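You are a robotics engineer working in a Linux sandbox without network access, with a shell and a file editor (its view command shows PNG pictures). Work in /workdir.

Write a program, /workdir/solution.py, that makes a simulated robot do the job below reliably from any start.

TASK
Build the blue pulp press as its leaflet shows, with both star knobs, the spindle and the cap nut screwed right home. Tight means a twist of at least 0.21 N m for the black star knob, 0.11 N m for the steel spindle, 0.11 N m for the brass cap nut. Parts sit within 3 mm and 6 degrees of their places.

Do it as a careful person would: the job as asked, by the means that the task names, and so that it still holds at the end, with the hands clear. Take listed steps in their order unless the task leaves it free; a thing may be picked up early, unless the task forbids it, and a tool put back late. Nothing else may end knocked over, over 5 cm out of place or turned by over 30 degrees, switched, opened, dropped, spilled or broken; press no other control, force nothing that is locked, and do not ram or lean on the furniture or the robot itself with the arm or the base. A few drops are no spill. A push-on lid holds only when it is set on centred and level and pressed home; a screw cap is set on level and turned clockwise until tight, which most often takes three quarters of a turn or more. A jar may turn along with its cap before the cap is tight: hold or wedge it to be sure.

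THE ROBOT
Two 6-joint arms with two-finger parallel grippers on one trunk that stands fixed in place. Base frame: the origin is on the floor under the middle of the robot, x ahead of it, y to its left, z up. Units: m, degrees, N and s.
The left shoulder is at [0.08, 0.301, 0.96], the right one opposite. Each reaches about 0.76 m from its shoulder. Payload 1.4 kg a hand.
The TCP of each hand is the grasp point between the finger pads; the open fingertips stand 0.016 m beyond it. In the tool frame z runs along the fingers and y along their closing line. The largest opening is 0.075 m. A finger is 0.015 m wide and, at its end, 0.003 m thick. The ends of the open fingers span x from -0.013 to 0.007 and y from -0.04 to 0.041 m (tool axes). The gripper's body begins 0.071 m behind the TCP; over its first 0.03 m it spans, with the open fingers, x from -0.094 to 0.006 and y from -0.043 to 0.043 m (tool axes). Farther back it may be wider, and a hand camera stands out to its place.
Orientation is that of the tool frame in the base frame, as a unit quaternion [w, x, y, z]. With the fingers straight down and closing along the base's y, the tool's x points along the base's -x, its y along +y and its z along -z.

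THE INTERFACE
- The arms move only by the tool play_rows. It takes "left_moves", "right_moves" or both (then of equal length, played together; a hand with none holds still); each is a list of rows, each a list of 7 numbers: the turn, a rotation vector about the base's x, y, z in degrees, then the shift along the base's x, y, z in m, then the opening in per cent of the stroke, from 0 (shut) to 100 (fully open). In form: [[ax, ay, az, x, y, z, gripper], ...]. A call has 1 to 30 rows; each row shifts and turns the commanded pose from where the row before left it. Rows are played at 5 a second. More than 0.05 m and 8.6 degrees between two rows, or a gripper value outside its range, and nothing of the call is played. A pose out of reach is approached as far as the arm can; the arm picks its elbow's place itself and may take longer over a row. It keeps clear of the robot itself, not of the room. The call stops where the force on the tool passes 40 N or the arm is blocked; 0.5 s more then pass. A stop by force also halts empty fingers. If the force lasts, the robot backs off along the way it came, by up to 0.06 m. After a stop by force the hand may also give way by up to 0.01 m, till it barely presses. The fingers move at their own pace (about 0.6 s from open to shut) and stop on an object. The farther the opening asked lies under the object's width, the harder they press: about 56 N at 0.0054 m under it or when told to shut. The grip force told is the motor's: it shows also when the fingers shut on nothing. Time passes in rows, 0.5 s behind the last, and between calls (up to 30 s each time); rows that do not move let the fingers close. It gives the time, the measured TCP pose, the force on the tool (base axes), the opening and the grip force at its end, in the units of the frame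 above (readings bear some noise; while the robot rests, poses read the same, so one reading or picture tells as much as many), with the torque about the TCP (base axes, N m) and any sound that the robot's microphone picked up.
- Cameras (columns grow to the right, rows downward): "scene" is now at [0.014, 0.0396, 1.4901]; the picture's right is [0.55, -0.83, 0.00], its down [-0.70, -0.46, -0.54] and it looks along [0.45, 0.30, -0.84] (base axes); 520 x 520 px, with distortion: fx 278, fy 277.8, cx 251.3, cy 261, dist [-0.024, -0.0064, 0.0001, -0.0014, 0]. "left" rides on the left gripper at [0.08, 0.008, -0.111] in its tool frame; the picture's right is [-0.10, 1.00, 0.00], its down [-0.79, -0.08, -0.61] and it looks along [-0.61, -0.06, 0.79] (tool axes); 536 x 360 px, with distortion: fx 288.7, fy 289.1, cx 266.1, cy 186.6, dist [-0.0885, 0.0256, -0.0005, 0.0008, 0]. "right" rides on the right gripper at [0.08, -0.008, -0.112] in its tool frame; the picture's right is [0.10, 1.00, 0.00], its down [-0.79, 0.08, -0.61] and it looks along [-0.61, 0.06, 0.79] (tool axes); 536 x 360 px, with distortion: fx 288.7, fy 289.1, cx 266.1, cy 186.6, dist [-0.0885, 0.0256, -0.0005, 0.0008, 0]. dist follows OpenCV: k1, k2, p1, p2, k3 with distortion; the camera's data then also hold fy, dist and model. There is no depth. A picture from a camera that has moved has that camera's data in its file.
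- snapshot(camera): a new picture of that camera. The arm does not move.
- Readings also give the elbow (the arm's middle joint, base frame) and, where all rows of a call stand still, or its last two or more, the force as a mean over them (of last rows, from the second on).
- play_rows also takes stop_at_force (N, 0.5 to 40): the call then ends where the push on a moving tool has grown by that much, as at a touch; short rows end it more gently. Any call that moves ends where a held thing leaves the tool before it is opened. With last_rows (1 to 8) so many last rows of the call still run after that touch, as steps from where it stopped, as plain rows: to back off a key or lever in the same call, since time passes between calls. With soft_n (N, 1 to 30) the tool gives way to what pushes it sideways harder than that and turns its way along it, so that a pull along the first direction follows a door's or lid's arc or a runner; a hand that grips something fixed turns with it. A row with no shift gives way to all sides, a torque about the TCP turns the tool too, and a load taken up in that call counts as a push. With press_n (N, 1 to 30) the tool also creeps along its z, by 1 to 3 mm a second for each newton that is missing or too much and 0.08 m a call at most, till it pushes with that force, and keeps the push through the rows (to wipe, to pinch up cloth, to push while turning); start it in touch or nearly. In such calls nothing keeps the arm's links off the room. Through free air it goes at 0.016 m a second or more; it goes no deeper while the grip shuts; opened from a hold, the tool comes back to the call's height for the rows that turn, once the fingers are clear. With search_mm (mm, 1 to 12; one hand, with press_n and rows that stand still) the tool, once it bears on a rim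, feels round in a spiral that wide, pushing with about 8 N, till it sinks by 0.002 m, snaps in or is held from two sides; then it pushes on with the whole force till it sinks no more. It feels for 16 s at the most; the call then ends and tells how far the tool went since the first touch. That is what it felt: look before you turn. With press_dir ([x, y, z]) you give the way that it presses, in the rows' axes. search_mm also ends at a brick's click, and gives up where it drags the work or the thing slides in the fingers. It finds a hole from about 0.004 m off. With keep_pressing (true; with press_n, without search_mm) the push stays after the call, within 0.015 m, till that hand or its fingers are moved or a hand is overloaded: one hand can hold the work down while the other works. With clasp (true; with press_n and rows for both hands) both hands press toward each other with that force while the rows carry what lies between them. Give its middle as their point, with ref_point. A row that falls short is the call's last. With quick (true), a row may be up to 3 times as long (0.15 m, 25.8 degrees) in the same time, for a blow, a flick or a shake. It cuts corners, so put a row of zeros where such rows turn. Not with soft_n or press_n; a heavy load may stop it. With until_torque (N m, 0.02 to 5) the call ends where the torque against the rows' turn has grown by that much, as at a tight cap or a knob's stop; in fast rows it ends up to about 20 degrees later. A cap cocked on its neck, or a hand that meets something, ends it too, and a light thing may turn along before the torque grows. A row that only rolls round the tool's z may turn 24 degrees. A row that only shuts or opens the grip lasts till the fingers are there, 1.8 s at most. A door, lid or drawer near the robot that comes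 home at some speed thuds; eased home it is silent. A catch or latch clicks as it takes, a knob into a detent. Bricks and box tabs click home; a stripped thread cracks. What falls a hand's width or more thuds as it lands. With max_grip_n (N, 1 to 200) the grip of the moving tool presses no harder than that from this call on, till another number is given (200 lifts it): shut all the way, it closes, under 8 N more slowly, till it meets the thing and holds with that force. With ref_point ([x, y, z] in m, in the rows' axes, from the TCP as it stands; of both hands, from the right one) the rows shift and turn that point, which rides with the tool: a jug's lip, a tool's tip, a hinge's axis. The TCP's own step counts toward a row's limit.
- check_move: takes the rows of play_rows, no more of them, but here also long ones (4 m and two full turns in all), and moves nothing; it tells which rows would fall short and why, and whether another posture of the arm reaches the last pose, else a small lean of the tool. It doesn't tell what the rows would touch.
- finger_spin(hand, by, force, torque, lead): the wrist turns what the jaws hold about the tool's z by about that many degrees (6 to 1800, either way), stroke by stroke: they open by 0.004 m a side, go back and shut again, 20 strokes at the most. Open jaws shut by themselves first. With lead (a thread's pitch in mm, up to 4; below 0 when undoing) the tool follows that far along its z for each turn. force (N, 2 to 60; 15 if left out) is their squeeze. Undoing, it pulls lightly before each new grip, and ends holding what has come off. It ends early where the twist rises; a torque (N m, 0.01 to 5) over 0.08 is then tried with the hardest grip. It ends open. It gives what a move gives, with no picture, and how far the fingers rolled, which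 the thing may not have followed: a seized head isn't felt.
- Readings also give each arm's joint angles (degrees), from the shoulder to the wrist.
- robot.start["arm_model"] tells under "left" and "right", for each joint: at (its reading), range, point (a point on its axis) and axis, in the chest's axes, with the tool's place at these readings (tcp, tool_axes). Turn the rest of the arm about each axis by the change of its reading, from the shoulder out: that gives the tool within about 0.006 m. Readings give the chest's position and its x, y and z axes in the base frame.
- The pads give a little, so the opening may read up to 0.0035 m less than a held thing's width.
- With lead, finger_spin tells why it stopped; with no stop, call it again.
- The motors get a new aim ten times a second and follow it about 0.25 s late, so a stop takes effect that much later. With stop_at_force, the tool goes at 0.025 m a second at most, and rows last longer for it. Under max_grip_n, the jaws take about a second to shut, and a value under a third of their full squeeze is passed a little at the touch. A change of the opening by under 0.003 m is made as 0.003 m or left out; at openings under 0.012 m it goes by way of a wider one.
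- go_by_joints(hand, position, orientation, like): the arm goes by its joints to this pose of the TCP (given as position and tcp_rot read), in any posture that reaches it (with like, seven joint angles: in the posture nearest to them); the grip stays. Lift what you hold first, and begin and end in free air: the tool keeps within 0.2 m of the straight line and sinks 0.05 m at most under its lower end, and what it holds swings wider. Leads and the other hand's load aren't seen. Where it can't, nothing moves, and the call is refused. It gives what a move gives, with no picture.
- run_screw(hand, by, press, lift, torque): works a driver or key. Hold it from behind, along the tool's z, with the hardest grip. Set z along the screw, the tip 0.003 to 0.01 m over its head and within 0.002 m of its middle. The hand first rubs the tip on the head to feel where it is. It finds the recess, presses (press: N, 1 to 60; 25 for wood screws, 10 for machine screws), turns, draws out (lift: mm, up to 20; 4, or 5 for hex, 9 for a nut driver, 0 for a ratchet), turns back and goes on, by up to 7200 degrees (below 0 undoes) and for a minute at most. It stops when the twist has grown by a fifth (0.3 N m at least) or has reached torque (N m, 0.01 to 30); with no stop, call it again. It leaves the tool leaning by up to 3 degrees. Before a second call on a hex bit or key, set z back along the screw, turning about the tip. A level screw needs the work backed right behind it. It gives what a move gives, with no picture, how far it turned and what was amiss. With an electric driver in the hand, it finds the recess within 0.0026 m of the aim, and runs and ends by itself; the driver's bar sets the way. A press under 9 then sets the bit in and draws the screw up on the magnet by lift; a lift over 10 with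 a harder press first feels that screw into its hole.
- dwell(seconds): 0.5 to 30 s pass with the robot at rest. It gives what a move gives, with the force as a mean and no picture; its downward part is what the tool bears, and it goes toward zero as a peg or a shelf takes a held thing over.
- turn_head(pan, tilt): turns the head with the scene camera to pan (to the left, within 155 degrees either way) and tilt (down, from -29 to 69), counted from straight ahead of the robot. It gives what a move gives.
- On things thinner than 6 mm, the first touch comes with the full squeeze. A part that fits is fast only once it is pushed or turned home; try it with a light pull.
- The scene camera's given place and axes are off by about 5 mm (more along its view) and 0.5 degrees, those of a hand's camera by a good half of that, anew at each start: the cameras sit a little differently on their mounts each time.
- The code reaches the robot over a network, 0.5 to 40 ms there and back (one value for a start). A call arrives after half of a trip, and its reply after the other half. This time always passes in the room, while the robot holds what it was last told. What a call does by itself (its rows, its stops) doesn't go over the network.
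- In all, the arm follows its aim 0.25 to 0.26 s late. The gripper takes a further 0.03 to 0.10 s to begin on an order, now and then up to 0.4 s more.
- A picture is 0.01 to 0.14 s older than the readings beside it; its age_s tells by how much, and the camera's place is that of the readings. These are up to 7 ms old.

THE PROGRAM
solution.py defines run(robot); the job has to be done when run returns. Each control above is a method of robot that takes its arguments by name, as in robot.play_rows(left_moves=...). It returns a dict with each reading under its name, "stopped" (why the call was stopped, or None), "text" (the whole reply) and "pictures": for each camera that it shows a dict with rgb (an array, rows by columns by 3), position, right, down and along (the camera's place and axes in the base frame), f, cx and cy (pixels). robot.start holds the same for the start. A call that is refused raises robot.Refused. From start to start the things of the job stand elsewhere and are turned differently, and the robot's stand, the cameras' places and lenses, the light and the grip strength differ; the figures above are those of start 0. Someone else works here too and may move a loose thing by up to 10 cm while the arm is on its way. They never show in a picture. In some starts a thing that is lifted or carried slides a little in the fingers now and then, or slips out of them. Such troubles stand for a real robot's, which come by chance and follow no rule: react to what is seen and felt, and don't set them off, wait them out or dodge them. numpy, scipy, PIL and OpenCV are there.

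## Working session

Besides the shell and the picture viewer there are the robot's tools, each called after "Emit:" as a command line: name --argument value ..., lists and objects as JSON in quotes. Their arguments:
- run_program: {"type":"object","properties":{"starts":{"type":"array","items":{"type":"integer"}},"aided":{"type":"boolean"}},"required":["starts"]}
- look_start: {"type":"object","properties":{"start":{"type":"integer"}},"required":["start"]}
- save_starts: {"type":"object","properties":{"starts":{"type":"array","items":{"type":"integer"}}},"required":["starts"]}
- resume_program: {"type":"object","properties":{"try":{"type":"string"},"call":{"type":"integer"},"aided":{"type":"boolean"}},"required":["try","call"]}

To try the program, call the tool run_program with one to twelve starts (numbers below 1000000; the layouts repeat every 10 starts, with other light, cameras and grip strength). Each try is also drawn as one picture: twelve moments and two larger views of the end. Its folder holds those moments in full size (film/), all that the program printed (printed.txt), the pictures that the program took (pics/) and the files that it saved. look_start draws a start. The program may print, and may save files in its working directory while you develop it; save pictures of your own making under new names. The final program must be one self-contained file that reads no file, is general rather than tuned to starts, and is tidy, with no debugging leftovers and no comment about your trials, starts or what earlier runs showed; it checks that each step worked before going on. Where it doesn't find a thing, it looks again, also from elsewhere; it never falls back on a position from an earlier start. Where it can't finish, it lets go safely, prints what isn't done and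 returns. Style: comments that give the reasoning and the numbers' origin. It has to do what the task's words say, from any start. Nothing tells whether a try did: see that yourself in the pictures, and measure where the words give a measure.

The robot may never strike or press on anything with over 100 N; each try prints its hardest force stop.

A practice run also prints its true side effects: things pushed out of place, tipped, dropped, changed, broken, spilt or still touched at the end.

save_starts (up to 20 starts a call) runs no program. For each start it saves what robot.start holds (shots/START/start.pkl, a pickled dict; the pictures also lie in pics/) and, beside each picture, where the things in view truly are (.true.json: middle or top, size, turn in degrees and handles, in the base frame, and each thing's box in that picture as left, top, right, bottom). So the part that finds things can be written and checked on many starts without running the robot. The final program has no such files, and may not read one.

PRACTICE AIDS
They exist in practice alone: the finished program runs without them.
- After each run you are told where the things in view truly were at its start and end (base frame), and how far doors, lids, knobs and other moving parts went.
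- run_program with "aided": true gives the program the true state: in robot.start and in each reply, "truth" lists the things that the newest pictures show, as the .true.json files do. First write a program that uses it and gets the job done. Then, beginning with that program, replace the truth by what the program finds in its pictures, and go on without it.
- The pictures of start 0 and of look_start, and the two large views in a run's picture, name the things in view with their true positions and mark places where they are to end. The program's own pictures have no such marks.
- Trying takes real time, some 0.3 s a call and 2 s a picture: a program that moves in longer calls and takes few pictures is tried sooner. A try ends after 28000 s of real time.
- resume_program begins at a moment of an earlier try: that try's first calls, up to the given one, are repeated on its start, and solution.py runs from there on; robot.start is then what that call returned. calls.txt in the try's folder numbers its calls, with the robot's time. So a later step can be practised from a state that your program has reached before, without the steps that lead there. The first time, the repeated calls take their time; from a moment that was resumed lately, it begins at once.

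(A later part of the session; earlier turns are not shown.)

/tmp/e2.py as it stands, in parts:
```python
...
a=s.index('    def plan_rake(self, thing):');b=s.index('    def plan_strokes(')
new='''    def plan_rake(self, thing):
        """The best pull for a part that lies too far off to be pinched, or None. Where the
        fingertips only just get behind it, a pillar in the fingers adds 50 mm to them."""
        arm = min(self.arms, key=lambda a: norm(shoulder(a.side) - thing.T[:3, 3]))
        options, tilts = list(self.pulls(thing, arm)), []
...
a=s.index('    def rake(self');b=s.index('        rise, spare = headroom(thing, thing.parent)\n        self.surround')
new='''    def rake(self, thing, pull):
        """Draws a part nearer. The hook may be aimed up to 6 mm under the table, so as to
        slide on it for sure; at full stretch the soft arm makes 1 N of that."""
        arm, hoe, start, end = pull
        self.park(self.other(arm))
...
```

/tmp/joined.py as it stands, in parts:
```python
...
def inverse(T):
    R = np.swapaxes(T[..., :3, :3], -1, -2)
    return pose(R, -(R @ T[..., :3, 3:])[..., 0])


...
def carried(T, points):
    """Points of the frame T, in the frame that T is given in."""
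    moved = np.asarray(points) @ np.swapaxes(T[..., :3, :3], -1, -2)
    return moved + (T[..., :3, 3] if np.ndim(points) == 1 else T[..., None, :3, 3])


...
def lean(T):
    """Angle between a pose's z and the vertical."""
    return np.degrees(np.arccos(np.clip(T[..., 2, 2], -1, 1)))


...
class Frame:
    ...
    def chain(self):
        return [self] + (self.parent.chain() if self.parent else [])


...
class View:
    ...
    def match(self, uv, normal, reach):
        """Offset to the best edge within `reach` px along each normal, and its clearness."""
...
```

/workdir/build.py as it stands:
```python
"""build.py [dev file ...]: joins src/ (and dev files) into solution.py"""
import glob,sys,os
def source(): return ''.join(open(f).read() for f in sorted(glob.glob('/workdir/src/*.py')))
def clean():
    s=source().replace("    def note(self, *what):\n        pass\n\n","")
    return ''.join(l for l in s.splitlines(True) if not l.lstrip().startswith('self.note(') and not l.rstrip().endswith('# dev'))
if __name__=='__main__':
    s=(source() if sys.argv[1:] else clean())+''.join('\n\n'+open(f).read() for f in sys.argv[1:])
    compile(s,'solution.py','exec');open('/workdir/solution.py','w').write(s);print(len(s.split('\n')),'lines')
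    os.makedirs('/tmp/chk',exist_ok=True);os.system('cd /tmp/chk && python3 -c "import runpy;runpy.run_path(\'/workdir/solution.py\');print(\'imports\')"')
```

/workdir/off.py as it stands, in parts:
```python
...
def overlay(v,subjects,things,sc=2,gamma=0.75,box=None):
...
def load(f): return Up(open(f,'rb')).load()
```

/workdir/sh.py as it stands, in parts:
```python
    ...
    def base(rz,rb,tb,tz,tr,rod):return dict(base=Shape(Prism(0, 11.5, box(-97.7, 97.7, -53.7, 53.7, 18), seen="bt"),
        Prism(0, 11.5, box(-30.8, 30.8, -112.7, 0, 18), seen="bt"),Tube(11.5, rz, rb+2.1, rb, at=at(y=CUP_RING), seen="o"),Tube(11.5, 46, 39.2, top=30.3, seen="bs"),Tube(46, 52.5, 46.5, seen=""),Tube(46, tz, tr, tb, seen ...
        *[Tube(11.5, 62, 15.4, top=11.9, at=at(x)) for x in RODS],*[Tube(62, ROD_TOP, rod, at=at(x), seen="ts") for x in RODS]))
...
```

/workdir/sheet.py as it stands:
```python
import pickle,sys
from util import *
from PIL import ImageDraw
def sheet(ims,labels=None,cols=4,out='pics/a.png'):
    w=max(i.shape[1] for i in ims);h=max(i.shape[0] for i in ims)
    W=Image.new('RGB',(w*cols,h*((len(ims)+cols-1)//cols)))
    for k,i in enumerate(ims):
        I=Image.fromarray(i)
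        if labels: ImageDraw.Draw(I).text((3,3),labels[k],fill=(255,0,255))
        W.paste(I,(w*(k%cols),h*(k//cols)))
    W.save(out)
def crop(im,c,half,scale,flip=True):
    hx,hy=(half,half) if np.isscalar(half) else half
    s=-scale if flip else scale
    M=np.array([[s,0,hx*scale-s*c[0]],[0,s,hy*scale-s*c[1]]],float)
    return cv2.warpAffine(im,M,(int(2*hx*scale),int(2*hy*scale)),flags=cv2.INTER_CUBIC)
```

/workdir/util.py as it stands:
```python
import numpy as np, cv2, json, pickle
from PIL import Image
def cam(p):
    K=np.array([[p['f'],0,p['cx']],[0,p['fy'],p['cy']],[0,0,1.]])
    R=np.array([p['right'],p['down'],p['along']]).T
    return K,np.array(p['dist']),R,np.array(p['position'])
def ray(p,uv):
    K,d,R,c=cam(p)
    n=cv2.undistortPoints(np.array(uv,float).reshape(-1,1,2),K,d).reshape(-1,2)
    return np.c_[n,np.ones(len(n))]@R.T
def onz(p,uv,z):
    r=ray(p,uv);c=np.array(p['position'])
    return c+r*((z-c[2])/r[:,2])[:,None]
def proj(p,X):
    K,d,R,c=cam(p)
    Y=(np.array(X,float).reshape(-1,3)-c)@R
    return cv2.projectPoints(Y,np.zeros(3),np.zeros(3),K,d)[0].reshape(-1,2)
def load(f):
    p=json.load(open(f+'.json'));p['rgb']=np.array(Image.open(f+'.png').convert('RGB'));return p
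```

```bash
cd /workdir; cat off.py; cat > u1.py <<'E'
from off import *
run=sys.argv[1]
for n in range(int(sys.argv[2]),int(sys.argv[3])+1):
    d=load(f'runs/{run}/my/{n:03d}.pkl')
    th=d['subjects'][-1];base=[t for t in d['things'] if t.name=='base'][0]
    tr=[t for t in d['truth'] if t['name'].endswith(th.name) and t['centre'][2]>0.85]
    bt=[t for t in d['truth'] if t['name'].endswith('base')]
    c=carried(th.T,th.shape.centre)
    print(n,d['kind'],'believed in base',(carried(inverse(base.T),c)*1e3).round(1),'lean',lean(th.T).round(1),[(t['centre'],t.get('tilt')) for t in tr],[(t['centre'],t['yaw']) for t in bt], [ (v.eye-c).round(2).tolist() for v in d['views']])
E
python3 u1.py 028_start136 66 91
```

```text
"""offline helpers: from off import *"""
import sys,types,pickle,json,glob,time,os
import build
_m=types.ModuleType('solution');sys.modules['solution']=_m
open('/tmp/joined.py','w').write(build.source())
exec(compile(build.source(),'/tmp/joined.py','exec'),_m.__dict__)
globals().update({k:v for k,v in _m.__dict__.items() if not k.startswith('__')})
from sheet import sheet,crop
np.set_printoptions(suppress=True,precision=2,linewidth=170)
class Still:
    def __init__(s,n): s.start=pickle.load(open(f'/workdir/shots/{n}/start.pkl','rb'))
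    def snapshot(s,camera): return s.start
def true_things(T):
    out=[]
    for t in T:
        n=t['name'].split()[-1]
        if n not in SHAPES: continue
        c=np.array(t['centre']);Y=turn('z',t.get('yaw',0)+0.)
        if n=='spindle' and t.get('tilt',0)>30: P=shift(*c)@Y@turn('y',-t['tilt'])@at(z=-43)
        else:
            z=t['foot_top_z'][0] if 'foot_top_z' in t else c[2]-SHAPES[n].centre[2]
            P=shift(c[0],c[1],z)@Y@at(y={'base':29.5,'dish':14}.get(n,0))
        out.append(Thing(n,SHAPES[n],P))
    return out
def shot_truth(n):
    th={}
    for c in ['scene','left','right']:
        for t in json.load(open(f'/workdir/shots/{n}/pics/000_{c}.true.json'))['things']: th[(t['name'],tuple(t['centre']))]=t
    return list(th.values())
def overlay(v,subjects,things,sc=2,gamma=0.75,box=None):
    im=cv2.resize((255*(v.rgb/255.)**gamma).astype(np.uint8),None,fx=sc,fy=sc,interpolation=cv2.INTER_CUBIC)
    for t in subjects:
        P,uv,n,sh=v.edges(t,things)
        if not len(P):continue
        d,w=v.match(uv,n,2)
        for p,ok in zip(uv,(abs(d)<1)&(w>0.1)):
            x,y=((p+.5)*sc-.5).round().astype(int);im[y:y+1+(sc>2),x:x+1+(sc>2)]=(0,255,0) if ok else (255,0,0)
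    if box is not None:
        c=((v.project(box[0])+.5)*sc).astype(int);h=int(box[1]*sc);im=cv2.getRectSubPix(im,(2*h,2*h),(float(c[0]),float(c[1])))
    return im
import builtins;builtins.SOL=_m.__dict__
def _ss(s,d): s.__dict__.update(d);s.slope=slopes(s.rgb)
View.__setstate__=_ss
class Up(pickle.Unpickler):
    def persistent_load(s,k): return SHAPES[k[1:]] if k[0]=='S' else TRUNK if k=='T' else None
def load(f): return Up(open(f,'rb')).load()
66 hold believed in base [-76.   -1.4 197.4] lean 1.1 [([0.508, 0.203, 0.941], 1)] [([0.481, 0.13, 0.828], -90.0)] [[-0.0, -0.02, 0.15]]
67 sight believed in base [-74.   -0.6 201.9] lean 1.3 [([0.509, 0.203, 0.941], 1)] [([0.481, 0.13, 0.828], -90.0)] [[-0.0, -0.02, 0.14], [-0.19, -0.08, -0.04]]
68 sight believed in base [-76.8   0.1 192.7] lean 0.9 [([0.51, 0.205, 0.932], 3)] [([0.481, 0.13, 0.828], -90.0)] [[-0.01, -0.02, 0.14], [-0.19, -0.08, -0.03]]
69 sight believed in base [-76.9   1.1 192.8] lean 1.6 [([0.511, 0.204, 0.931], 2)] [([0.481, 0.13, 0.828], -90.0)] [[-0.0, -0.02, 0.14], [-0.19, -0.08, -0.03]]
70 sight believed in base [-75.4   1.1 191.7] lean 0.3 [([0.511, 0.203, 0.93], 2)] [([0.481, 0.13, 0.828], -90.0)] [[-0.0, -0.02, 0.14], [-0.19, -0.08, -0.03]]
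71 sight believed in base [-75.4   0.5 191.6] lean 0.6 [([0.511, 0.203, 0.93], 3)] [([0.481, 0.13, 0.828], -90.0)] [[-0.0, -0.01, 0.14], [-0.19, -0.08, -0.03]]
72 sight believed in base [-77.8   0.7 191.1] lean 3.6 [([0.512, 0.204, 0.93], 3)] [([0.481, 0.13, 0.828], -90.0)] [[-0.0, -0.01, 0.14], [-0.19, -0.09, -0.03]]
73 sight believed in base [-78.    0.5 191.4] lean 3.5 [([0.512, 0.203, 0.93], 3)] [([0.481, 0.13, 0.828], -90.0)] [[-0.01, -0.01, 0.14], [-0.19, -0.09, -0.03]]
74 hold believed in base [-75.    1.6 199.3] lean 5.6 [([0.512, 0.203, 0.936], 3)] [([0.481, 0.13, 0.828], -90.0)] [[-0.01, -0.0, 0.14]]
75 sight believed in base [-77.1   0.6 188. ] lean 1.4 [([0.512, 0.204, 0.927], 3)] [([0.481, 0.13, 0.828], -90.0)] [[-0.01, -0.02, 0.14], [-0.19, -0.09, -0.03]]
76 sight believed in base [-73.8   0.2 189.7] lean 1.9 [([0.511, 0.201, 0.929], 4)] [([0.481, 0.13, 0.828], -90.0)] [[-0.01, -0.02, 0.14], [-0.19, -0.08, -0.03]]
77 sight believed in base [-74.5   0.7 190.3] lean 2.4 [([0.512, 0.203, 0.929], 4)] [([0.481, 0.13, 0.828], -90.0)] [[-0.01, -0.02, 0.14], [-0.19, -0.08, -0.03]]
78 sight believed in base [-79.3   0.4 197.8] lean 3.6 [([0.511, 0.203, 0.936], 4)] [([0.481, 0.13, 0.828], -90.0)] [[-0.01, -0.02, 0.14], [0.02, -0.2, -0.04]]
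79 sight believed in base [-75.4   0.9 190.8] lean 0.8 [([0.512, 0.2, 0.93], 1)] [([0.481, 0.13, 0.828], -90.0)] [[-0.0, -0.02, 0.14], [0.02, -0.2, -0.03]]
80 sight believed in base [-75.5   0.8 191.4] lean 0.9 [([0.512, 0.2, 0.93], 1)] [([0.481, 0.13, 0.828], -90.0)] [[-0.0, -0.02, 0.14], [0.02, -0.2, -0.03]]
81 hold believed in base [-74.9   1.5 196.1] lean 1.3 [([0.512, 0.199, 0.933], 1)] [([0.481, 0.13, 0.828], -90.0)] [[-0.01, -0.02, 0.14]]
82 sight believed in base [-77.7   0.5 188.4] lean 0.9 [([0.512, 0.201, 0.926], 1)] [([0.481, 0.13, 0.828], -90.0)] [[-0.0, -0.02, 0.14], [0.02, -0.21, -0.03]]
83 sight believed in base [-76.7   1.7 192.3] lean 2.0 [([0.513, 0.201, 0.93], 1)] [([0.481, 0.13, 0.828], -90.0)] [[-0.0, -0.02, 0.14], [0.02, -0.2, -0.03]]
84 hold believed in base [-75.5   2.2 192.7] lean 1.8 [([0.513, 0.199, 0.929], 0)] [([0.481, 0.13, 0.828], -90.0)] [[-0.0, -0.02, 0.14]]
85 sight believed in base [-75.7  -0.2 190.4] lean 2.8 [([0.511, 0.2, 0.929], 2)] [([0.481, 0.13, 0.828], -90.0)] [[-0.01, -0.02, 0.14], [0.02, -0.2, -0.03]]
86 sight believed in base [-74.4   1.3 187.8] lean 3.2 [([0.513, 0.199, 0.928], 1)] [([0.481, 0.13, 0.828], -90.0)] [[-0.01, -0.01, 0.14], [0.02, -0.2, -0.03]]
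87 hold believed in base [-73.6   2.  192.8] lean 2.6 [([0.513, 0.198, 0.931], 2)] [([0.481, 0.13, 0.828], -90.0)] [[-0.01, -0.01, 0.14]]
88 sight believed in base [-78.4   0.8 188.3] lean 1.9 [([0.512, 0.203, 0.93], 2)] [([0.481, 0.13, 0.828], -90.0)] [[-0.01, -0.01, 0.14], [0.02, -0.21, -0.03]]
89 sight believed in base [-79.4  -0.5 188.5] lean 2.7 [([0.512, 0.202, 0.931], 3)] [([0.481, 0.13, 0.828], -90.0)] [[-0.01, -0.02, 0.14], [0.02, -0.21, -0.03]]
90 sight believed in base [-78.2   0.2 188.3] lean 2.9 [([0.512, 0.201, 0.931], 2)] [([0.481, 0.13, 0.828], -90.0)] [[-0.01, -0.02, 0.14], [0.02, -0.2, -0.03]]
91 sight believed in base [-74.5  -0.5 175.5] lean 1.4 [] [([0.481, 0.13, 0.828], -90.0)] [[-0.0, -0.02, 0.2], [0.02, -0.2, -0.02]]
```

```bash
cd /workdir; cat sheet.py; python3 - <<'E'
import cv2,numpy as np
R='runs/028_start136/my/'
ims=[cv2.imread(R+f) for f in ['072_0.jpg','072_1.jpg','080_0.jpg','080_1.jpg']]
cv2.imwrite('/tmp/a.png',np.vstack([np.hstack(ims[:2]),np.hstack(ims[2:])]))
E
```

```text
import pickle,sys
from util import *
from PIL import ImageDraw
def sheet(ims,labels=None,cols=4,out='pics/a.png'):
    w=max(i.shape[1] for i in ims);h=max(i.shape[0] for i in ims)
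    W=Image.new('RGB',(w*cols,h*((len(ims)+cols-1)//cols)))
    for k,i in enumerate(ims):
        I=Image.fromarray(i)
        if labels: ImageDraw.Draw(I).text((3,3),labels[k],fill=(255,0,255))
        W.paste(I,(w*(k%cols),h*(k//cols)))
    W.save(out)
def crop(im,c,half,scale,flip=True):
    hx,hy=(half,half) if np.isscalar(half) else half
    s=-scale if flip else scale
    M=np.array([[s,0,hx*scale-s*c[0]],[0,s,hy*scale-s*c[1]]],float)
    return cv2.warpAffine(im,M,(int(2*hx*scale),int(2*hy*scale)),flags=cv2.INTER_CUBIC)
```

View /tmp/a.png

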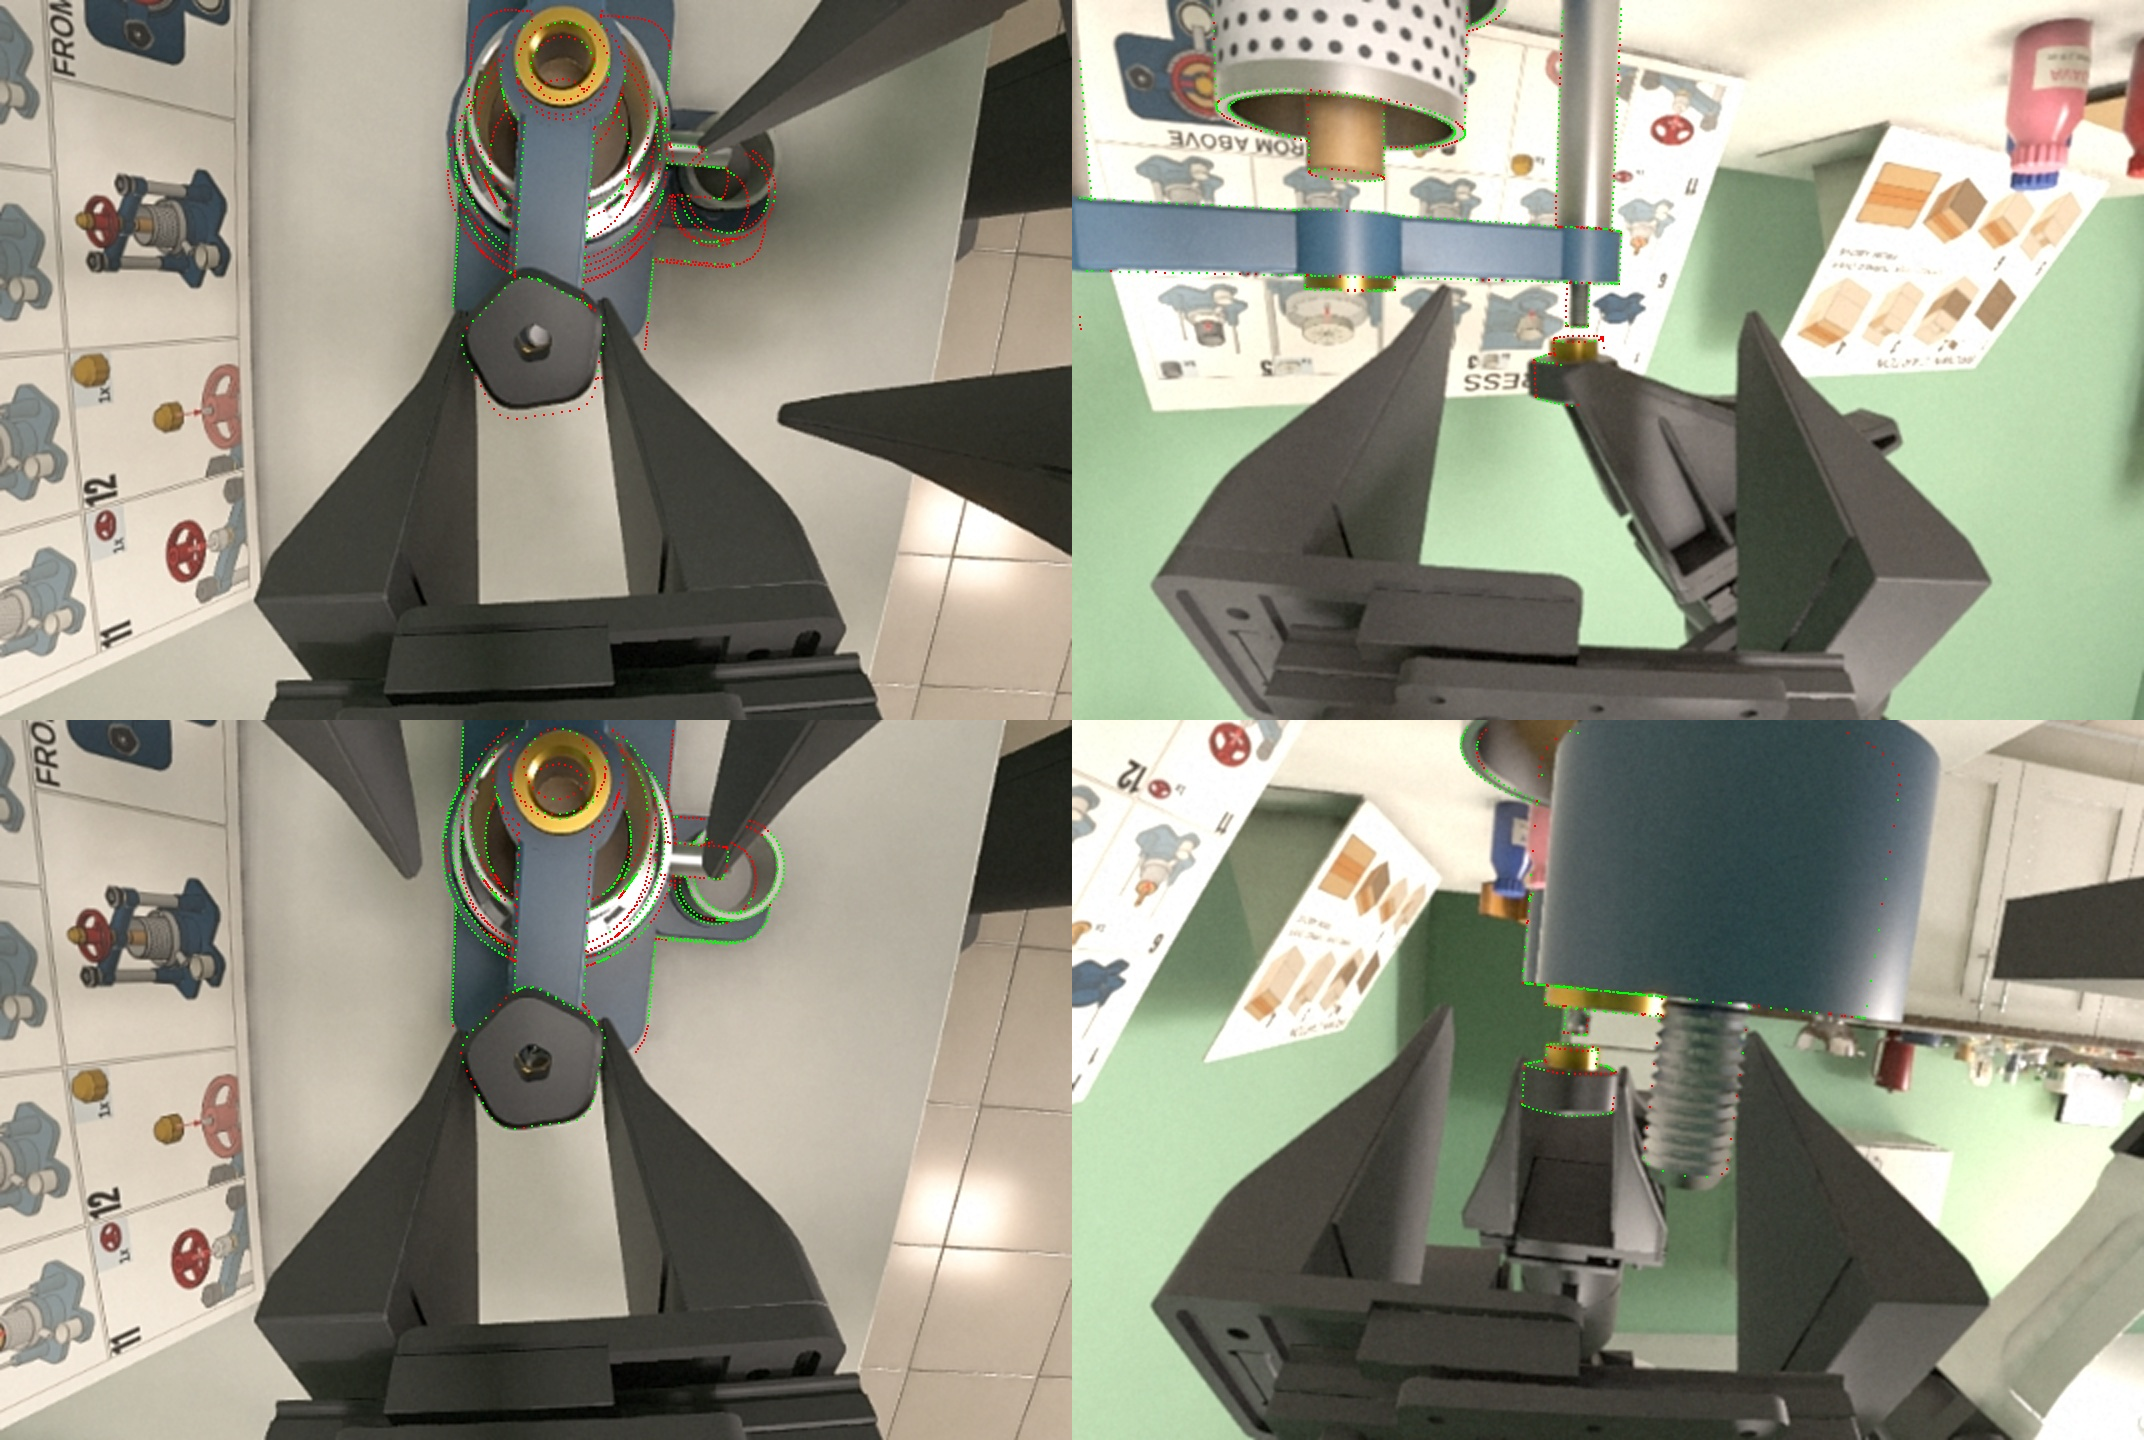

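```bash
cd /workdir; cat > u2.py <<'E'
from off import *
run=sys.argv[1];ims=[];L=[]
for n in map(int,sys.argv[2:]):
    d=load(f'runs/{run}/my/{n:03d}.pkl');th=d['subjects'][-1];c=carried(th.T,th.shape.centre)
    for k,v in enumerate(d['views']):
        ims.append(overlay(v,d['subjects'],d['things'],sc=6 if k else 2.25,box=(c-[0,0,.015] if k else carried(th.chain()[-1].T,[0,0,0])*0+c-[0,.04,.05],45 if k else 120)));L.append(f'{n}_{k}')
sheet(ims,L,4,'/tmp/a.png')
E
sed -i 's/im\[y:y+1+(sc>2),x:x+1+(sc>2)\]/im[y:y+2,x:x+2]/' off.py; python3 u2.py 028_start136 67 68 69 70 75 77
```

```text
(no output)
```

View /tmp/a.png

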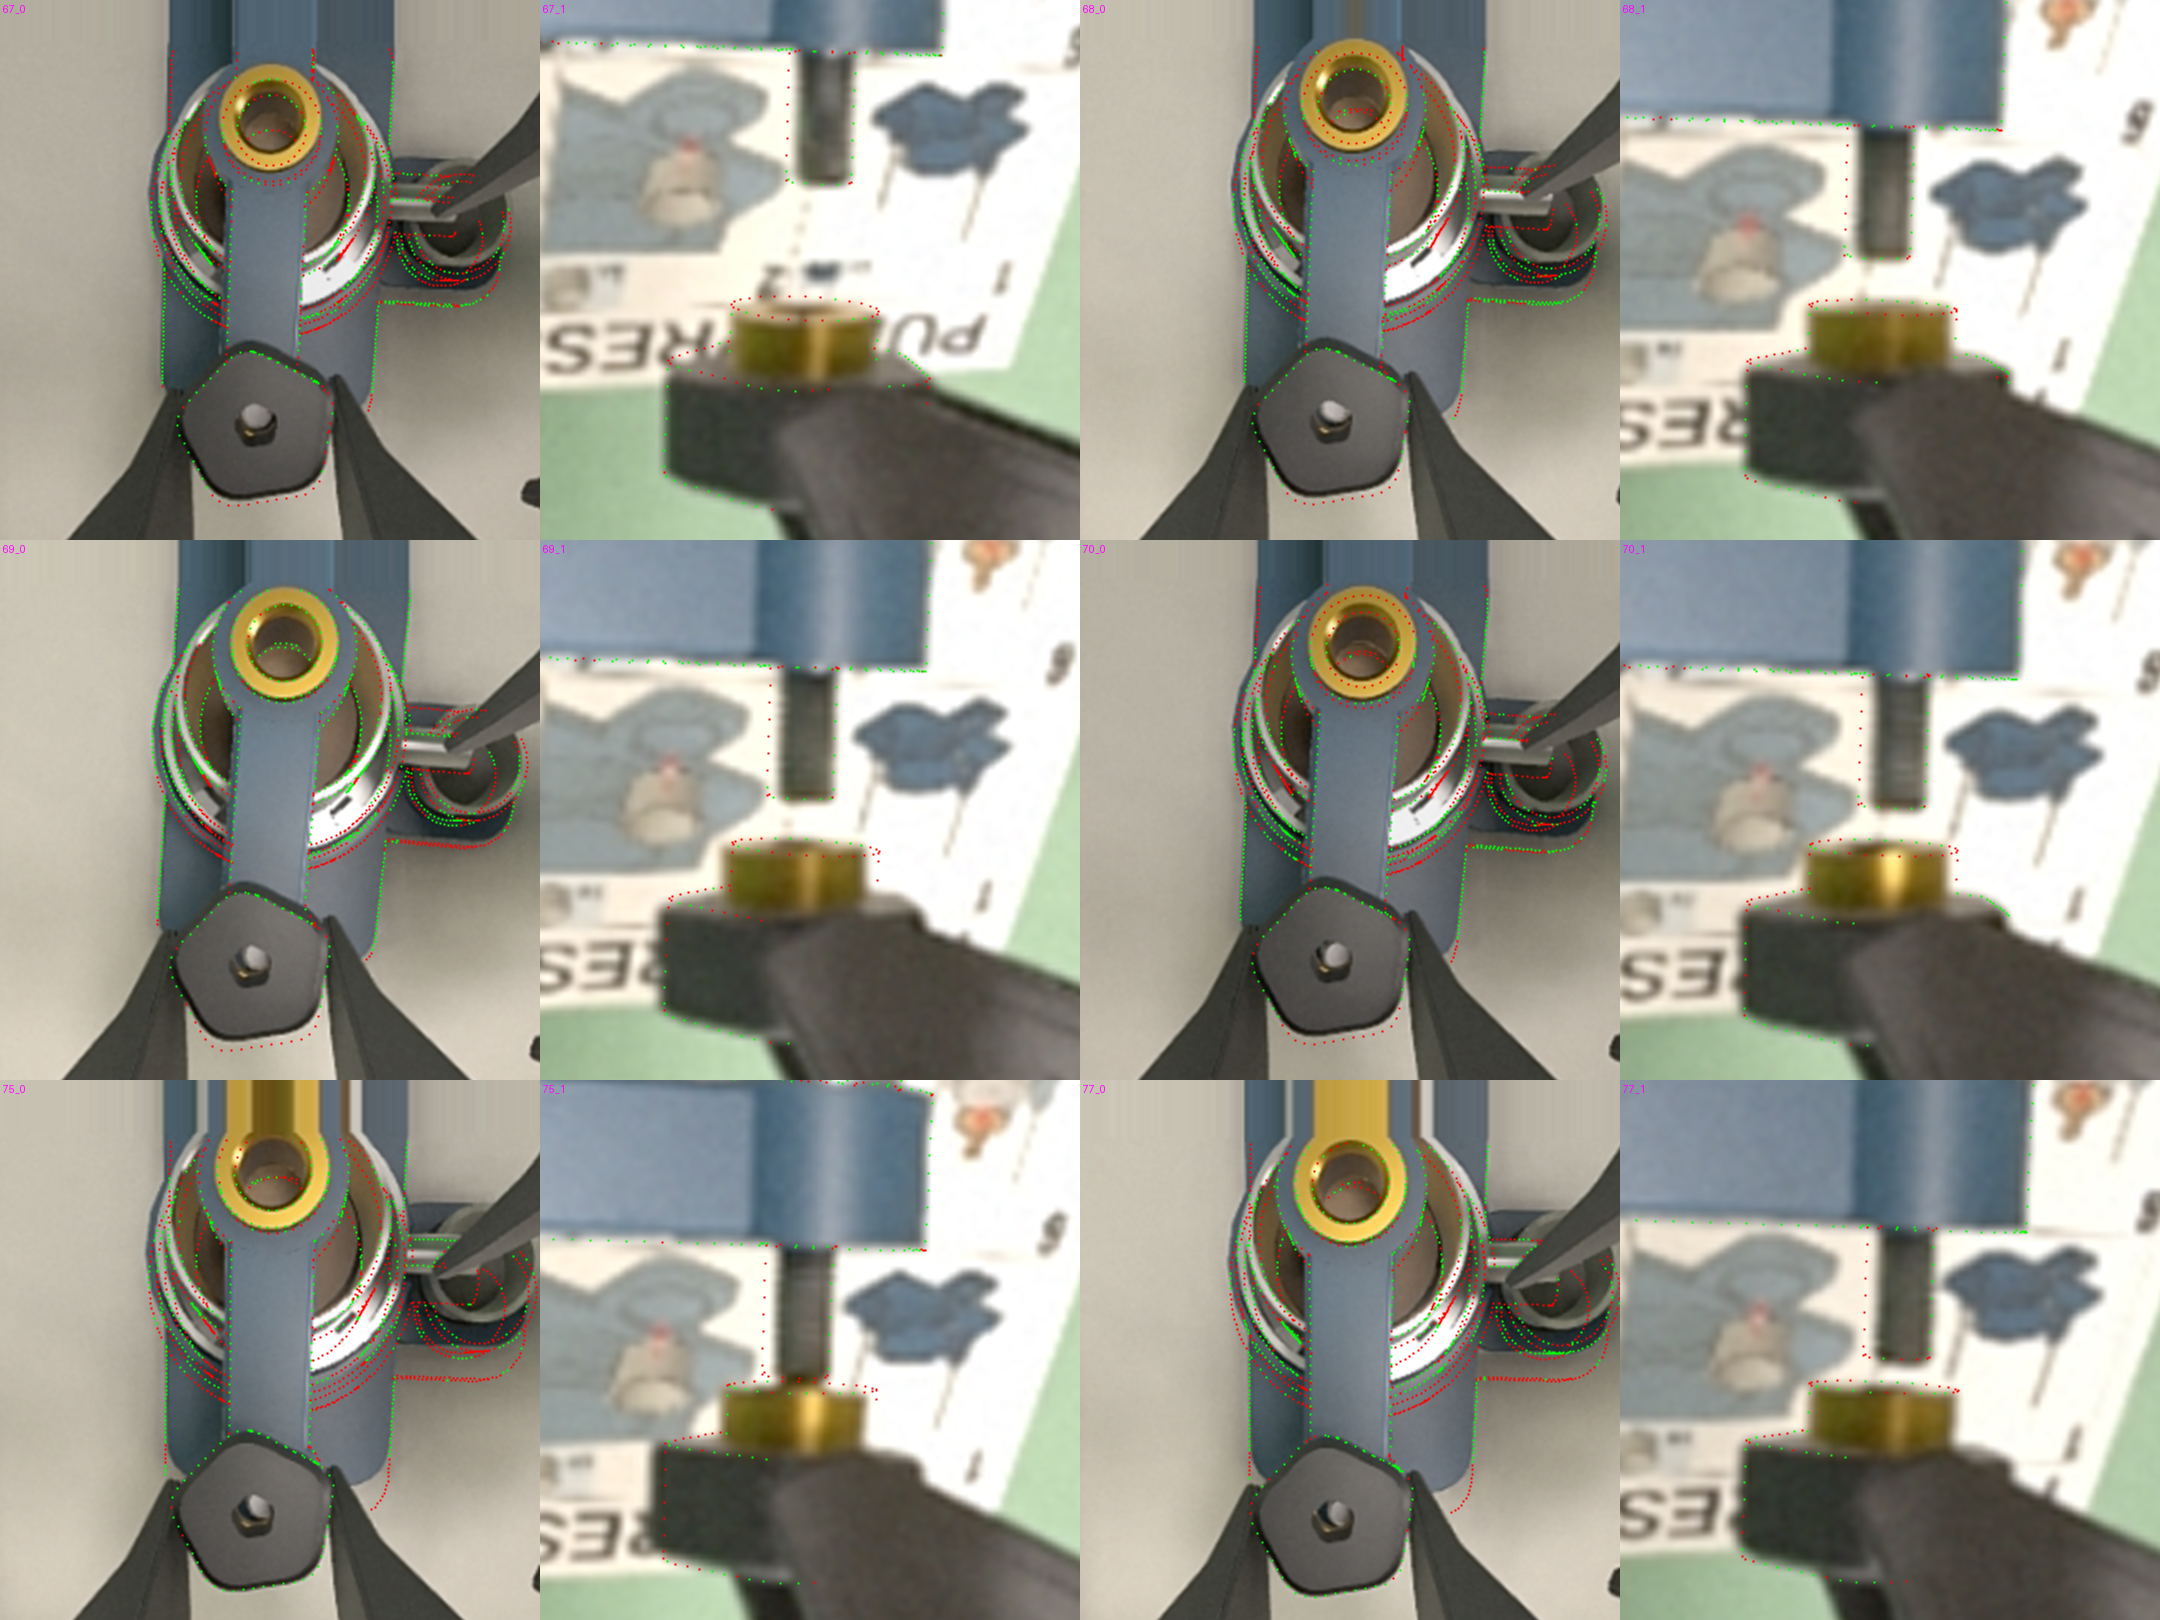

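```bash
cd /workdir; cat > u3.py <<'E'
import re,glob,sys,collections
T=collections.defaultdict(list)
for f in sorted(glob.glob('runs/02[4-8]_*/dev.txt')):
    name=None;n=0;last=-1
    for l in open(f):
        m=re.match(r'\[(\d+)\] (\w+) (.*)',l)
        if not m:continue
        c,k,rest=int(m[1]),m[2],m[3]
        if k=='plan':name=rest.split()[0];tilt=rest.split()[3];n=0;ds=[]
        if k=='depth':
            if c>last+1:n+=1
            last=c;ds.append(round(float(rest.split()[0])*1e3,1))
        if k=='seat':T[name].append((n,f[5:-8],tilt,ds,rest))
        if k=='mishap' and "won't go in" in rest:T[name].append((99,f[5:-8],tilt,ds,''))
for k,v in T.items():
    print(k,sorted(collections.Counter(x[0] for x in v).items()))
    for x in v:
        if x[0]>2:print('    ',*x)
print(sorted(float(x[4].strip('[]').split()[-1]) for x in T['knob'] if x[4]))
print(sorted(x[3][-1] for x in T['knob'] if x[4]))
print(sorted(float(x[4].strip('[]').split()[-1]) for x in T['nut'] if x[4]))
print(sorted(x[3][-1] for x in T['nut'] if x[4]))
E
python3 u3.py
```

```text
cup [(1, 30), (2, 2), (99, 3)]
     99 024_start50 -25 [3.4, 2.8, 2.0, 1.7, 0.9, -0.1, -1.5, -1.6, -1.1] 
     99 026_start80 -25 [1.7, 2.6, 0.7, 0.5, 1.4, 1.8, 0.1, 1.2, 2.9, 0.9, 1.0, 0.7] 
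     99 028_start130 -25 [2.0, 2.5, 1.9, 2.5, 1.5, 3.0, 1.1, 2.7, 0.6, 0.7, 1.3, 2.0, 0.6, -0.4] 
dish [(1, 25), (2, 3), (3, 1), (8, 1), (99, 1)]
     99 024_start55 30 [0.6, 1.4, 0.5, 1.2, 0.9, 0.6, 1.8, 2.2, 0.4] 
     3 024_start55 25 [2.1, 2.9, 5.5] [-0.6 -0.5  0.3  1.1  0.2 -0.7]
     8 024_start59 0 [2.9, 3.4, 2.1, 2.8, 0.2, 1.6, 1.8, 3.8] [ 0.2 -0.1  0.2 -0.5 -0.7 -3.1]
disc [(1, 28), (2, 1)]
basket [(1, 30)]
ram [(1, 29), (2, 1)]
pillar [(1, 56), (2, 1), (4, 2), (6, 1)]
     4 024_start52 50 [0.2, -0.1, -0.1, 6.5] [ -0.    2.3 -59.9  -7.4  -4.1   0.1]
     6 024_start53 40 [0.9, 2.0, 0.4, -4.8, -4.6, 5.3] [ -1.8  -1.1 -52.1   4.5  -2.9  -2.2]
     4 025_start68 70 [0.6, 2.2, 3.2, 0.6, 6.1] [-0.5 -2.4 43.8  5.7 -4.6  2.5]
yoke [(1, 28), (3, 1)]
     3 024_start56 30 [-4.2, -0.9, 6.1] [ 2.2 -0.7 -0.3  3.2  6.  -5.8]
knob [(1, 47), (2, 6), (4, 2), (9, 1)]
     4 024_start53 30 [1.5, 2.0, 1.5, 7.7] [  -0.4   -0.9 -125.1    0.6    0.5   -7.2]
     4 028_start135 25 [3.3, 2.5, 1.9, 0.9, 0.8, 2.8, 8.7] [  -0.6   -0.6 -145.1    0.9    0.7   -6.2]
     9 028_start136 -25 [-0.2, -0.4, 0.7, -0.7, -0.9, -0.8, -0.9, 0.7, 3.9] [ -0.1   1.3 114.4  -0.3   0.8 -11.4]
spindle [(1, 21), (2, 1), (4, 1), (9, 1)]
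     9 026_start80 -45 [2.1, 2.0, 2.1, 2.2, 2.7, 3.5, 2.2, 2.6, 2.5, 2.5, 1.9, 2.0, 2.4, 2.9, 2.2, 1.9, 2.7, 4.8] [ -1.6  -2.2  60.2   1.6   0.1 -10.5]
     4 028_start130 -45 [0.7, 0.6, 2.7, 3.4, 2.4, 4.4] [ -2.   -1.4  60.9   0.1  -2.4 -11.2]
wheel [(1, 23), (2, 1)]
nut [(1, 19), (2, 2), (3, 1), (4, 1)]
     4 024_start53 30 [-1.8, 2.4, -0.5, 3.8] [  -0.4   -0.  -158.    -1.1   -0.7   -5.3]
     3 025_start68 35 [-1.4, -0.3, 3.9] [  0.8   1.3 -75.2  -1.8  -0.2  -6. ]
[-13.0, -11.4, -11.0, -10.5, -9.9, -9.4, -9.0, -8.7, -8.3, -8.3, -8.2, -8.1, -8.1, -8.0, -8.0, -8.0, -8.0, -7.8, -7.7, -7.7, -7.7, -7.6, -7.5, -7.5, -7.5, -7.5, -7.5, -7.4, -7.4, -7.3, -7.3, -7.3, -7.2, -7.2, -7.2, -7.2, -7.1, -7.1, -7.0, -7.0, -7.0, -7.0, -7.0, -6.9, -6.9, -6.9, -6.8, -6.7, -6.6, -6.6, -6.5, -6.4, -6.4, -6.4, -6.2, -6.2]
[3.7, 3.9, 4.4, 4.5, 4.7, 5.0, 5.0, 5.1, 5.4, 5.5, 5.5, 5.6, 5.6, 5.7, 5.8, 6.0, 6.0, 6.1, 6.1, 6.1, 6.1, 6.2, 6.3, 6.3, 6.3, 6.4, 6.4, 6.5, 6.6, 6.9, 7.0, 7.1, 7.1, 7.1, 7.3, 7.3, 7.3, 7.4, 7.4, 7.6, 7.6, 7.6, 7.6, 7.7, 7.7, 8.0, 8.1, 8.1, 8.4, 8.4, 8.5, 8.7, 8.8, 9.2, 9.5, 9.5]
[-7.3, -7.3, -7.2, -7.2, -6.9, -6.7, -6.5, -6.5, -6.4, -6.4, -6.4, -6.3, -6.2, -6.2, -6.0, -5.7, -5.6, -5.5, -5.4, -5.3, -5.2, -5.1, -4.6]
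[2.6, 2.7, 2.7, 2.8, 2.9, 2.9, 2.9, 2.9, 3.1, 3.3, 3.5, 3.5, 3.5, 3.5, 3.6, 3.8, 3.9, 4.0, 4.1, 4.1, 4.3, 4.6, 5.0]
```

```bash
cd /workdir; for s in 130 132 133 135; do echo "=== $s"; grep -n -B14 -A8 -E "mishap (the cup won|the fingers)" runs/028_start$s/dev.txt | cut -c1-190; done
```

```text
=== 130
69-   trim [[3.1,-0.9,1.5 2.5,-0.7,1.3 0.8,-0.5,-0.9]] rot [-0.3 -0.6  1. ]
70-[172] sight #20 0.82 0.73 inhand [-0.6  0.4 -0.5] -25.50
71-[172] miss [-0.6 -0.5  1.   0.8 -0.9 -0.1]
72-[173] depth 0.0013 [  0.1  -1.6 128.4  -0.6  -1.5  -4. ]
73-[174] depth 0.0020 [ -1.   -0.5 127.2  -2.2  -1.1  -3.3]
74-   trim [[0.6,-0.7,0.8]] rot [ 0.  -0.   0.1]
75-[179] sight #21 0.78 0.73 inhand [-0.7  0.4 -1.5] -26.10
76-[179] miss [ 1.1 -0.4  0.1  1.2 -0.1 -0.6]
77-[180] depth 0.0006 [  0.8   0.3 127.4  -0.2  -5.3  -4.7]
78-[182] hold #22 0.77 0.77 0.68 [-0.  -0.3 -0.  -0.2  0.  -0.2] inhand [-0.8  0.4 -1.6] -26.40
79-   trim [[1.6,-0.8,0.4 0.7,-0.4,-0.1]] rot [ 0.2 -0.4  0.6]
80-[187] sight #23 0.71 0.73 inhand [-1.   0.4 -1.5] -27.90
81-[187] miss [ 1.8 -1.3  0.8  1.  -0.2 -0.7]
82-[188] depth -0.0004 [  1.5  -0.1 128.2   1.9   0.9  -5.7]
83:[189] mishap the cup won't go in
84-[197] hold #24 0.78 0.70 0.62 [ 0.  -0.6  0.  -0.6  0.  -0.1] inhand [-1.4  0.4 -1.6] -28.50
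85-[197] staging -1 0.50 0.88
86-[197] plan cup 0.79 0 -25 60.00 60.00 False
87-   trim [[-0.1,1.6,0.1]] rot [ 0.2  0.1 -0. ]
88-[208] plan cup 0.84 0 -30 67.50 292.50 True
89-[211] eye #25 0.45 1.00
90-[213] eye #26 0.81 1.00
91-   trim [[2.5,1.3,0.8 2.1,1.5,0.8 2.0,1.5,0.5 0.7,1.6,0.5]] rot [0.3 0.3 0.1]
=== 132
335-[803] step 80.00 78.65 0.0900
336-[804] step 88.00 86.69 0.0600
337-[804] stroke True False 86.69 0.0600 0.0318 0.0004
338-   trim [[-4.4,-7.9,0.9 0.9,5.1,0.6 1.4,6.9,3.2 7.3,6.8,4.5 -5.7,7.5,-1.2]] rot [-3.7 16.   0.9]
339-[814] step 8.00 5.68 0.0800
340-[815] step 16.00 14.05 0.0800
341-[816] step 24.00 21.34 0.20
342-[817] step 32.00 28.78 0.23
343-[818] step 40.00 37.20 0.39
344-[819] step 46.22 42.94 0.47
345-[820] step 50.67 47.09 0.53
346-[821] step 53.78 49.98 0.62
347-[821] stroke True False 49.98 0.62 0.0315 0.0001
348-   trim [[-6.8,-8.1,3.0 1.2,3.6,-1.6 12.0,-0.5,3.8 3.8,7.5,4.1 -5.9,7.1,-9.9]] rot [-2.3 16.4  1.2]
349:[830] mishap the fingers missed the knob
350-   truth before [([0.56, 0.005, 0.91], 153.0, 0), ([0.537, -0.294, 0.75], -72.0, 0)]
351-[832] strokes knob 0.31 0 55 112.50 105.00
352-[835] eye #95 0.64 0.97
353-   true [([0.56, 0.005, 0.91], 153.0, 0), ([0.537, -0.294, 0.75], -72.0, 0)]
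354-[837] eye #96 0.77 0.97
355-   true [([0.56, 0.005, 0.91], 153.0, 0), ([0.537, -0.294, 0.75], -72.0, 0)]
356-   trim [[0.4,1.1,1.1]] rot [ 0.5  0.3 -0.2]
357-   trim [[1.4,0.1,-0.3 1.2,0.4,-1.5 0.9,0.2,0.1]] rot [ 1.   0.3 -0.7]
=== 133
449-[987] lying #103 12.50 0.99 [ 0.  -0.   0.   0.7 -0.4  0. ]
450-   true [([0.522, -0.238, 0.762], 27.0, 90)]
451-   trim [[3.7,-0.2,1.9 -4.0,-0.3,-3.2 -2.9,-0.2,-2.3 -3.6,-0.3,-3.1 -1.0,0.1,-1.4]] rot [ 0.1 -0.   0.1]
452-   trim [[0.3,0.6,-2.8 0.1,0.6,-2.3 -0.2,0.3,-2.2 0.5,-0.4,0.0]] rot [ 0.1 -0.2 -0. ]
453-[998] grip [-0.1  0.2  0.  -0.1  0.5  1. ] 0.0157
454-[1000] hold #104 0.59 0.54 0.45 [ 0.1  0.2 -0.2  0.6 -0.5 -1.9] inhand [ 0.6 -2.5 22.9] 52.80
455-   trim [[0.7,-0.7,1.8]] rot [-0.4 -0.4 -0. ]
456-[1009] plan spindle 0.61 0 45 30.00 232.50 True
457-[1015] lying #105 19.80 1.00 [15.1 25.7 -1.  -3.   0.7  0. ]
458-   true [([0.378, 0.03, 0.754], 150.0, 90)]
459-[1017] lying #106 18.84 1.00 [15.3 25.5 -0.   0.4  0.3  0. ]
460-   true [([0.378, 0.03, 0.754], 150.0, 90)]
461-   trim [[1.2,0.0,1.8]] rot [0.1 0.  0.1]
462-   trim [[-3.3,1.3,-7.4 -2.7,1.1,-7.3 -2.6,1.2,-7.1 -2.2,1.2,-6.4 -2.1,1.1,-5.9 -2.2,0.9,-5.5 -2.1,2.3,-6.8]] rot [ 0.4 -0.  -0.1]
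463:[1026] mishap the fingers don't get round the spindle
464-[1027] plan spindle 0.54 0 50 30.00 232.50 True
465-[1030] lying #107 19.61 1.00 [15.3 25.5 -0.  -0.3 -0.2  0. ]
466-   true [([0.378, 0.03, 0.754], 150.0, 90)]
467-[1032] lying #108 16.79 1.00 [15.3 25.5 -0.   0.4  0.3  0. ]
468-   true [([0.378, 0.03, 0.754], 150.0, 90)]
469-   trim [[2.3,0.3,3.6 1.9,0.5,3.0 1.9,0.5,2.9 0.2,-0.2,0.9]] rot [-0.2  0.  -0.4]
470-   trim [[0.2,-0.6,1.3 0.5,-0.3,0.5]] rot [ 0.   0.4 -0.1]
471-[1040] grip [ 0.  -0.3  0.1 -0.   0.   0.2] 0.0281
=== 135
678-[1467] eye #157 0.58 1.00
679-   true [([0.51, -0.02, 0.963], 136.0, 0)]
680-[1467] high [ 0.   0.  35.1  0.1 -0.   6.5]
681-[1469] stroke False False 90.47 0.11 0.0248 0.0065
682-[1473] stroke False False 89.87 0.10 0.0248 0.0063
683-[1477] stroke False False 89.88 0.0700 0.0248 0.0060
684-   ! play_rows None [] None [([0.01, 0.0, 0.01], [2.0, 1.8, 1.6])]
685-[1481] stroke False False 90.35 0.10 0.0250 0.0058
686-[1485] eye #158 0.54 0.98
687-   true [([0.51, -0.02, 0.962], 138.0, 0)]
688-[1485] high [ 0.   0.  34.5  0.   0.   5.4]
689-   trim [[1.1,-3.1,-1.6 -0.4,-2.0,-4.3 -0.7,-2.0,-4.2 -1.0,-0.6,-2.3 -2.6,1.1,-2.3]] rot [-2.9 -0.9 -1. ]
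690-[1492] stroke False False 90.77 0.0900 0.0248 0.0054
691-   trim [[1.5,-4.1,-1.0 -2.2,2.6,-2.2 0.6,-2.1,-3.8 -0.0,-2.1,-4.1 -0.1,-2.2,-4.6]] rot [-5.3 -0.7 -3. ]
692:[1500] mishap the fingers missed the nut
693-   truth before [([0.51, -0.02, 0.961], 49.0, 0)]
694-[1502] strokes nut 0.40 1 40 97.50 75.00
695-[1505] eye #159 0.61 1.00
696-   true [([0.51, -0.02, 0.961], 49.0, 0)]
697-[1507] eye #160 0.54 1.00
698-   true [([0.51, -0.02, 0.961], 49.0, 0)]
699-   trim [[-0.2,-1.0,-0.2]] rot [ 0.  0. -0.]
700-   trim [[-0.7,-1.0,-2.3 1.8,0.3,3.3 1.7,0.4,3.2 1.2,0.1,1.8 1.1,0.1,1.6 0.8,0.3,2.4 -0.7,-0.5,-1.1]] rot [ 0.1  0.3 -0.3]
--
730-[1602] stroke False False 76.80 0.11 0.0248 0.0029
731-[1606] stroke False False 73.99 0.0700 0.0250 0.0026
732-   ! play_rows None [] None [([-0.01, -0.01, 0.02], [0.6, 0.5, 0.7])]
733-   trim [[3.2,-1.9,-1.2 1.0,-0.3,-2.6 -0.2,2.2,10.1 -4.3,2.7,7.0 -2.9,-0.1,0.9]] rot [-13.    0.8  -5.2]
734-[1615] stroke False False 78.33 0.11 0.0243 0.0024
735-   trim [[3.9,-4.9,-0.7 -3.8,7.4,-0.2 -4.0,12.4,7.4 -4.7,14.8,7.0 -5.4,5.7,4.2]] rot [-13.5  -0.5  -5.6]
736-[1624] stroke False False 78.99 0.0900 0.0243 0.0022
737-[1628] eye #164 0.41 0.98
738-   true [([0.51, -0.02, 0.958], -72.0, 0)]
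739-[1628] high [  0.    0.  167.5   0.1  -0.    2.7]
740-   trim [[4.2,-4.8,-1.5 -3.9,6.6,-2.9 -4.3,12.4,1.9 -5.2,11.6,3.2 -5.0,7.6,9.0]] rot [-12.4  -1.4  -6.6]
741-[1635] stroke False False 79.79 0.11 0.0248 0.0027
742-   ! play_rows None [] None [([0.02, 0.02, 0.0], [1.6, 0.7, 0.6])]
743-   trim [[4.1,-6.3,-2.7 -2.5,1.6,-5.7 -5.3,12.5,1.9 -5.9,16.2,5.9 -4.3,12.5,5.7]] rot [-17.   -1.   -7.2]
744:[1643] mishap the fingers missed the nut
745-   truth before [([0.51, -0.02, 0.958], -159.0, 0)]
746-[1645] strokes nut 0.34 1 35 90.00 60.00
747-[1648] eye #165 0.54 0.98
748-   true [([0.51, -0.02, 0.958], -159.0, 0)]
749-[1650] eye #166 0.52 0.98
750-   true [([0.51, -0.02, 0.958], -159.0, 0)]
751-   trim [[-0.5,0.6,1.2]] rot [ 0.3 -0.5  0.6]
752-   trim [[-0.5,0.1,-2.4 0.0,0.4,0.5]] rot [ 0.2 -0.5  0.1]
```

```bash
cd /workdir; python3 - <<'E'
from off import *
for run,lo,hi in (('028_start135',1476,1501),('028_start132',803,812)):
    C=load(f'runs/{run}/calls.pkl')['calls']
    for i in range(lo,hi):
        n,k,r=C[i]
        arm='left' if 'left_moves' in k else 'right'
        txt=[l for l in r['text'].split('\n') if 'reach' in l or 'short' in l or 'limit' in l]
        print(i+1,n,len(k.get(arm+'_moves',[])),np.round(r[arm+'_joint angles'],1),r[arm+'_grip_width'],txt)
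E
```

```text
1477 play_rows 22 [ 38.2  40.4   0.   55.9  54.9 118.3  42.8] 0.0248 []
1478 play_rows 1 [ 38.1  40.3   0.   55.9  54.9 118.3  42.8] 0.0387 ["right hand out of reach, approached as far as the arm can: row 1 (row 1: the arm can't take that pose from this posture; short by 0.0 m and 3.0 degrees)"]
1479 play_rows 21 [ 23.7  42.1   0.   53.8  57.   54.3 -45.1] 0.0387 []
1480 play_rows 1 [ 23.6  42.3   0.   53.4  57.3  54.2 -45.4] 0.025 []
1481 play_rows 22 [ 38.3  37.1   0.   62.6  48.9 118.5  42.4] 0.025 []
1482 play_rows 1 [ 38.2  37.1   0.   62.5  48.8 118.6  42.4] 0.039 []
1483 play_rows 21 [ 24.1  41.5   0.   54.6  56.1  54.9 -44.6] 0.039 []
1484 play_rows 2 [ 24.1  41.6   0.   54.5  56.1  54.8 -44.7] 0.039 []Traceback (most recent call last):
  File "<stdin>", line 8, in <module>
KeyError: 'right_joint angles'
```

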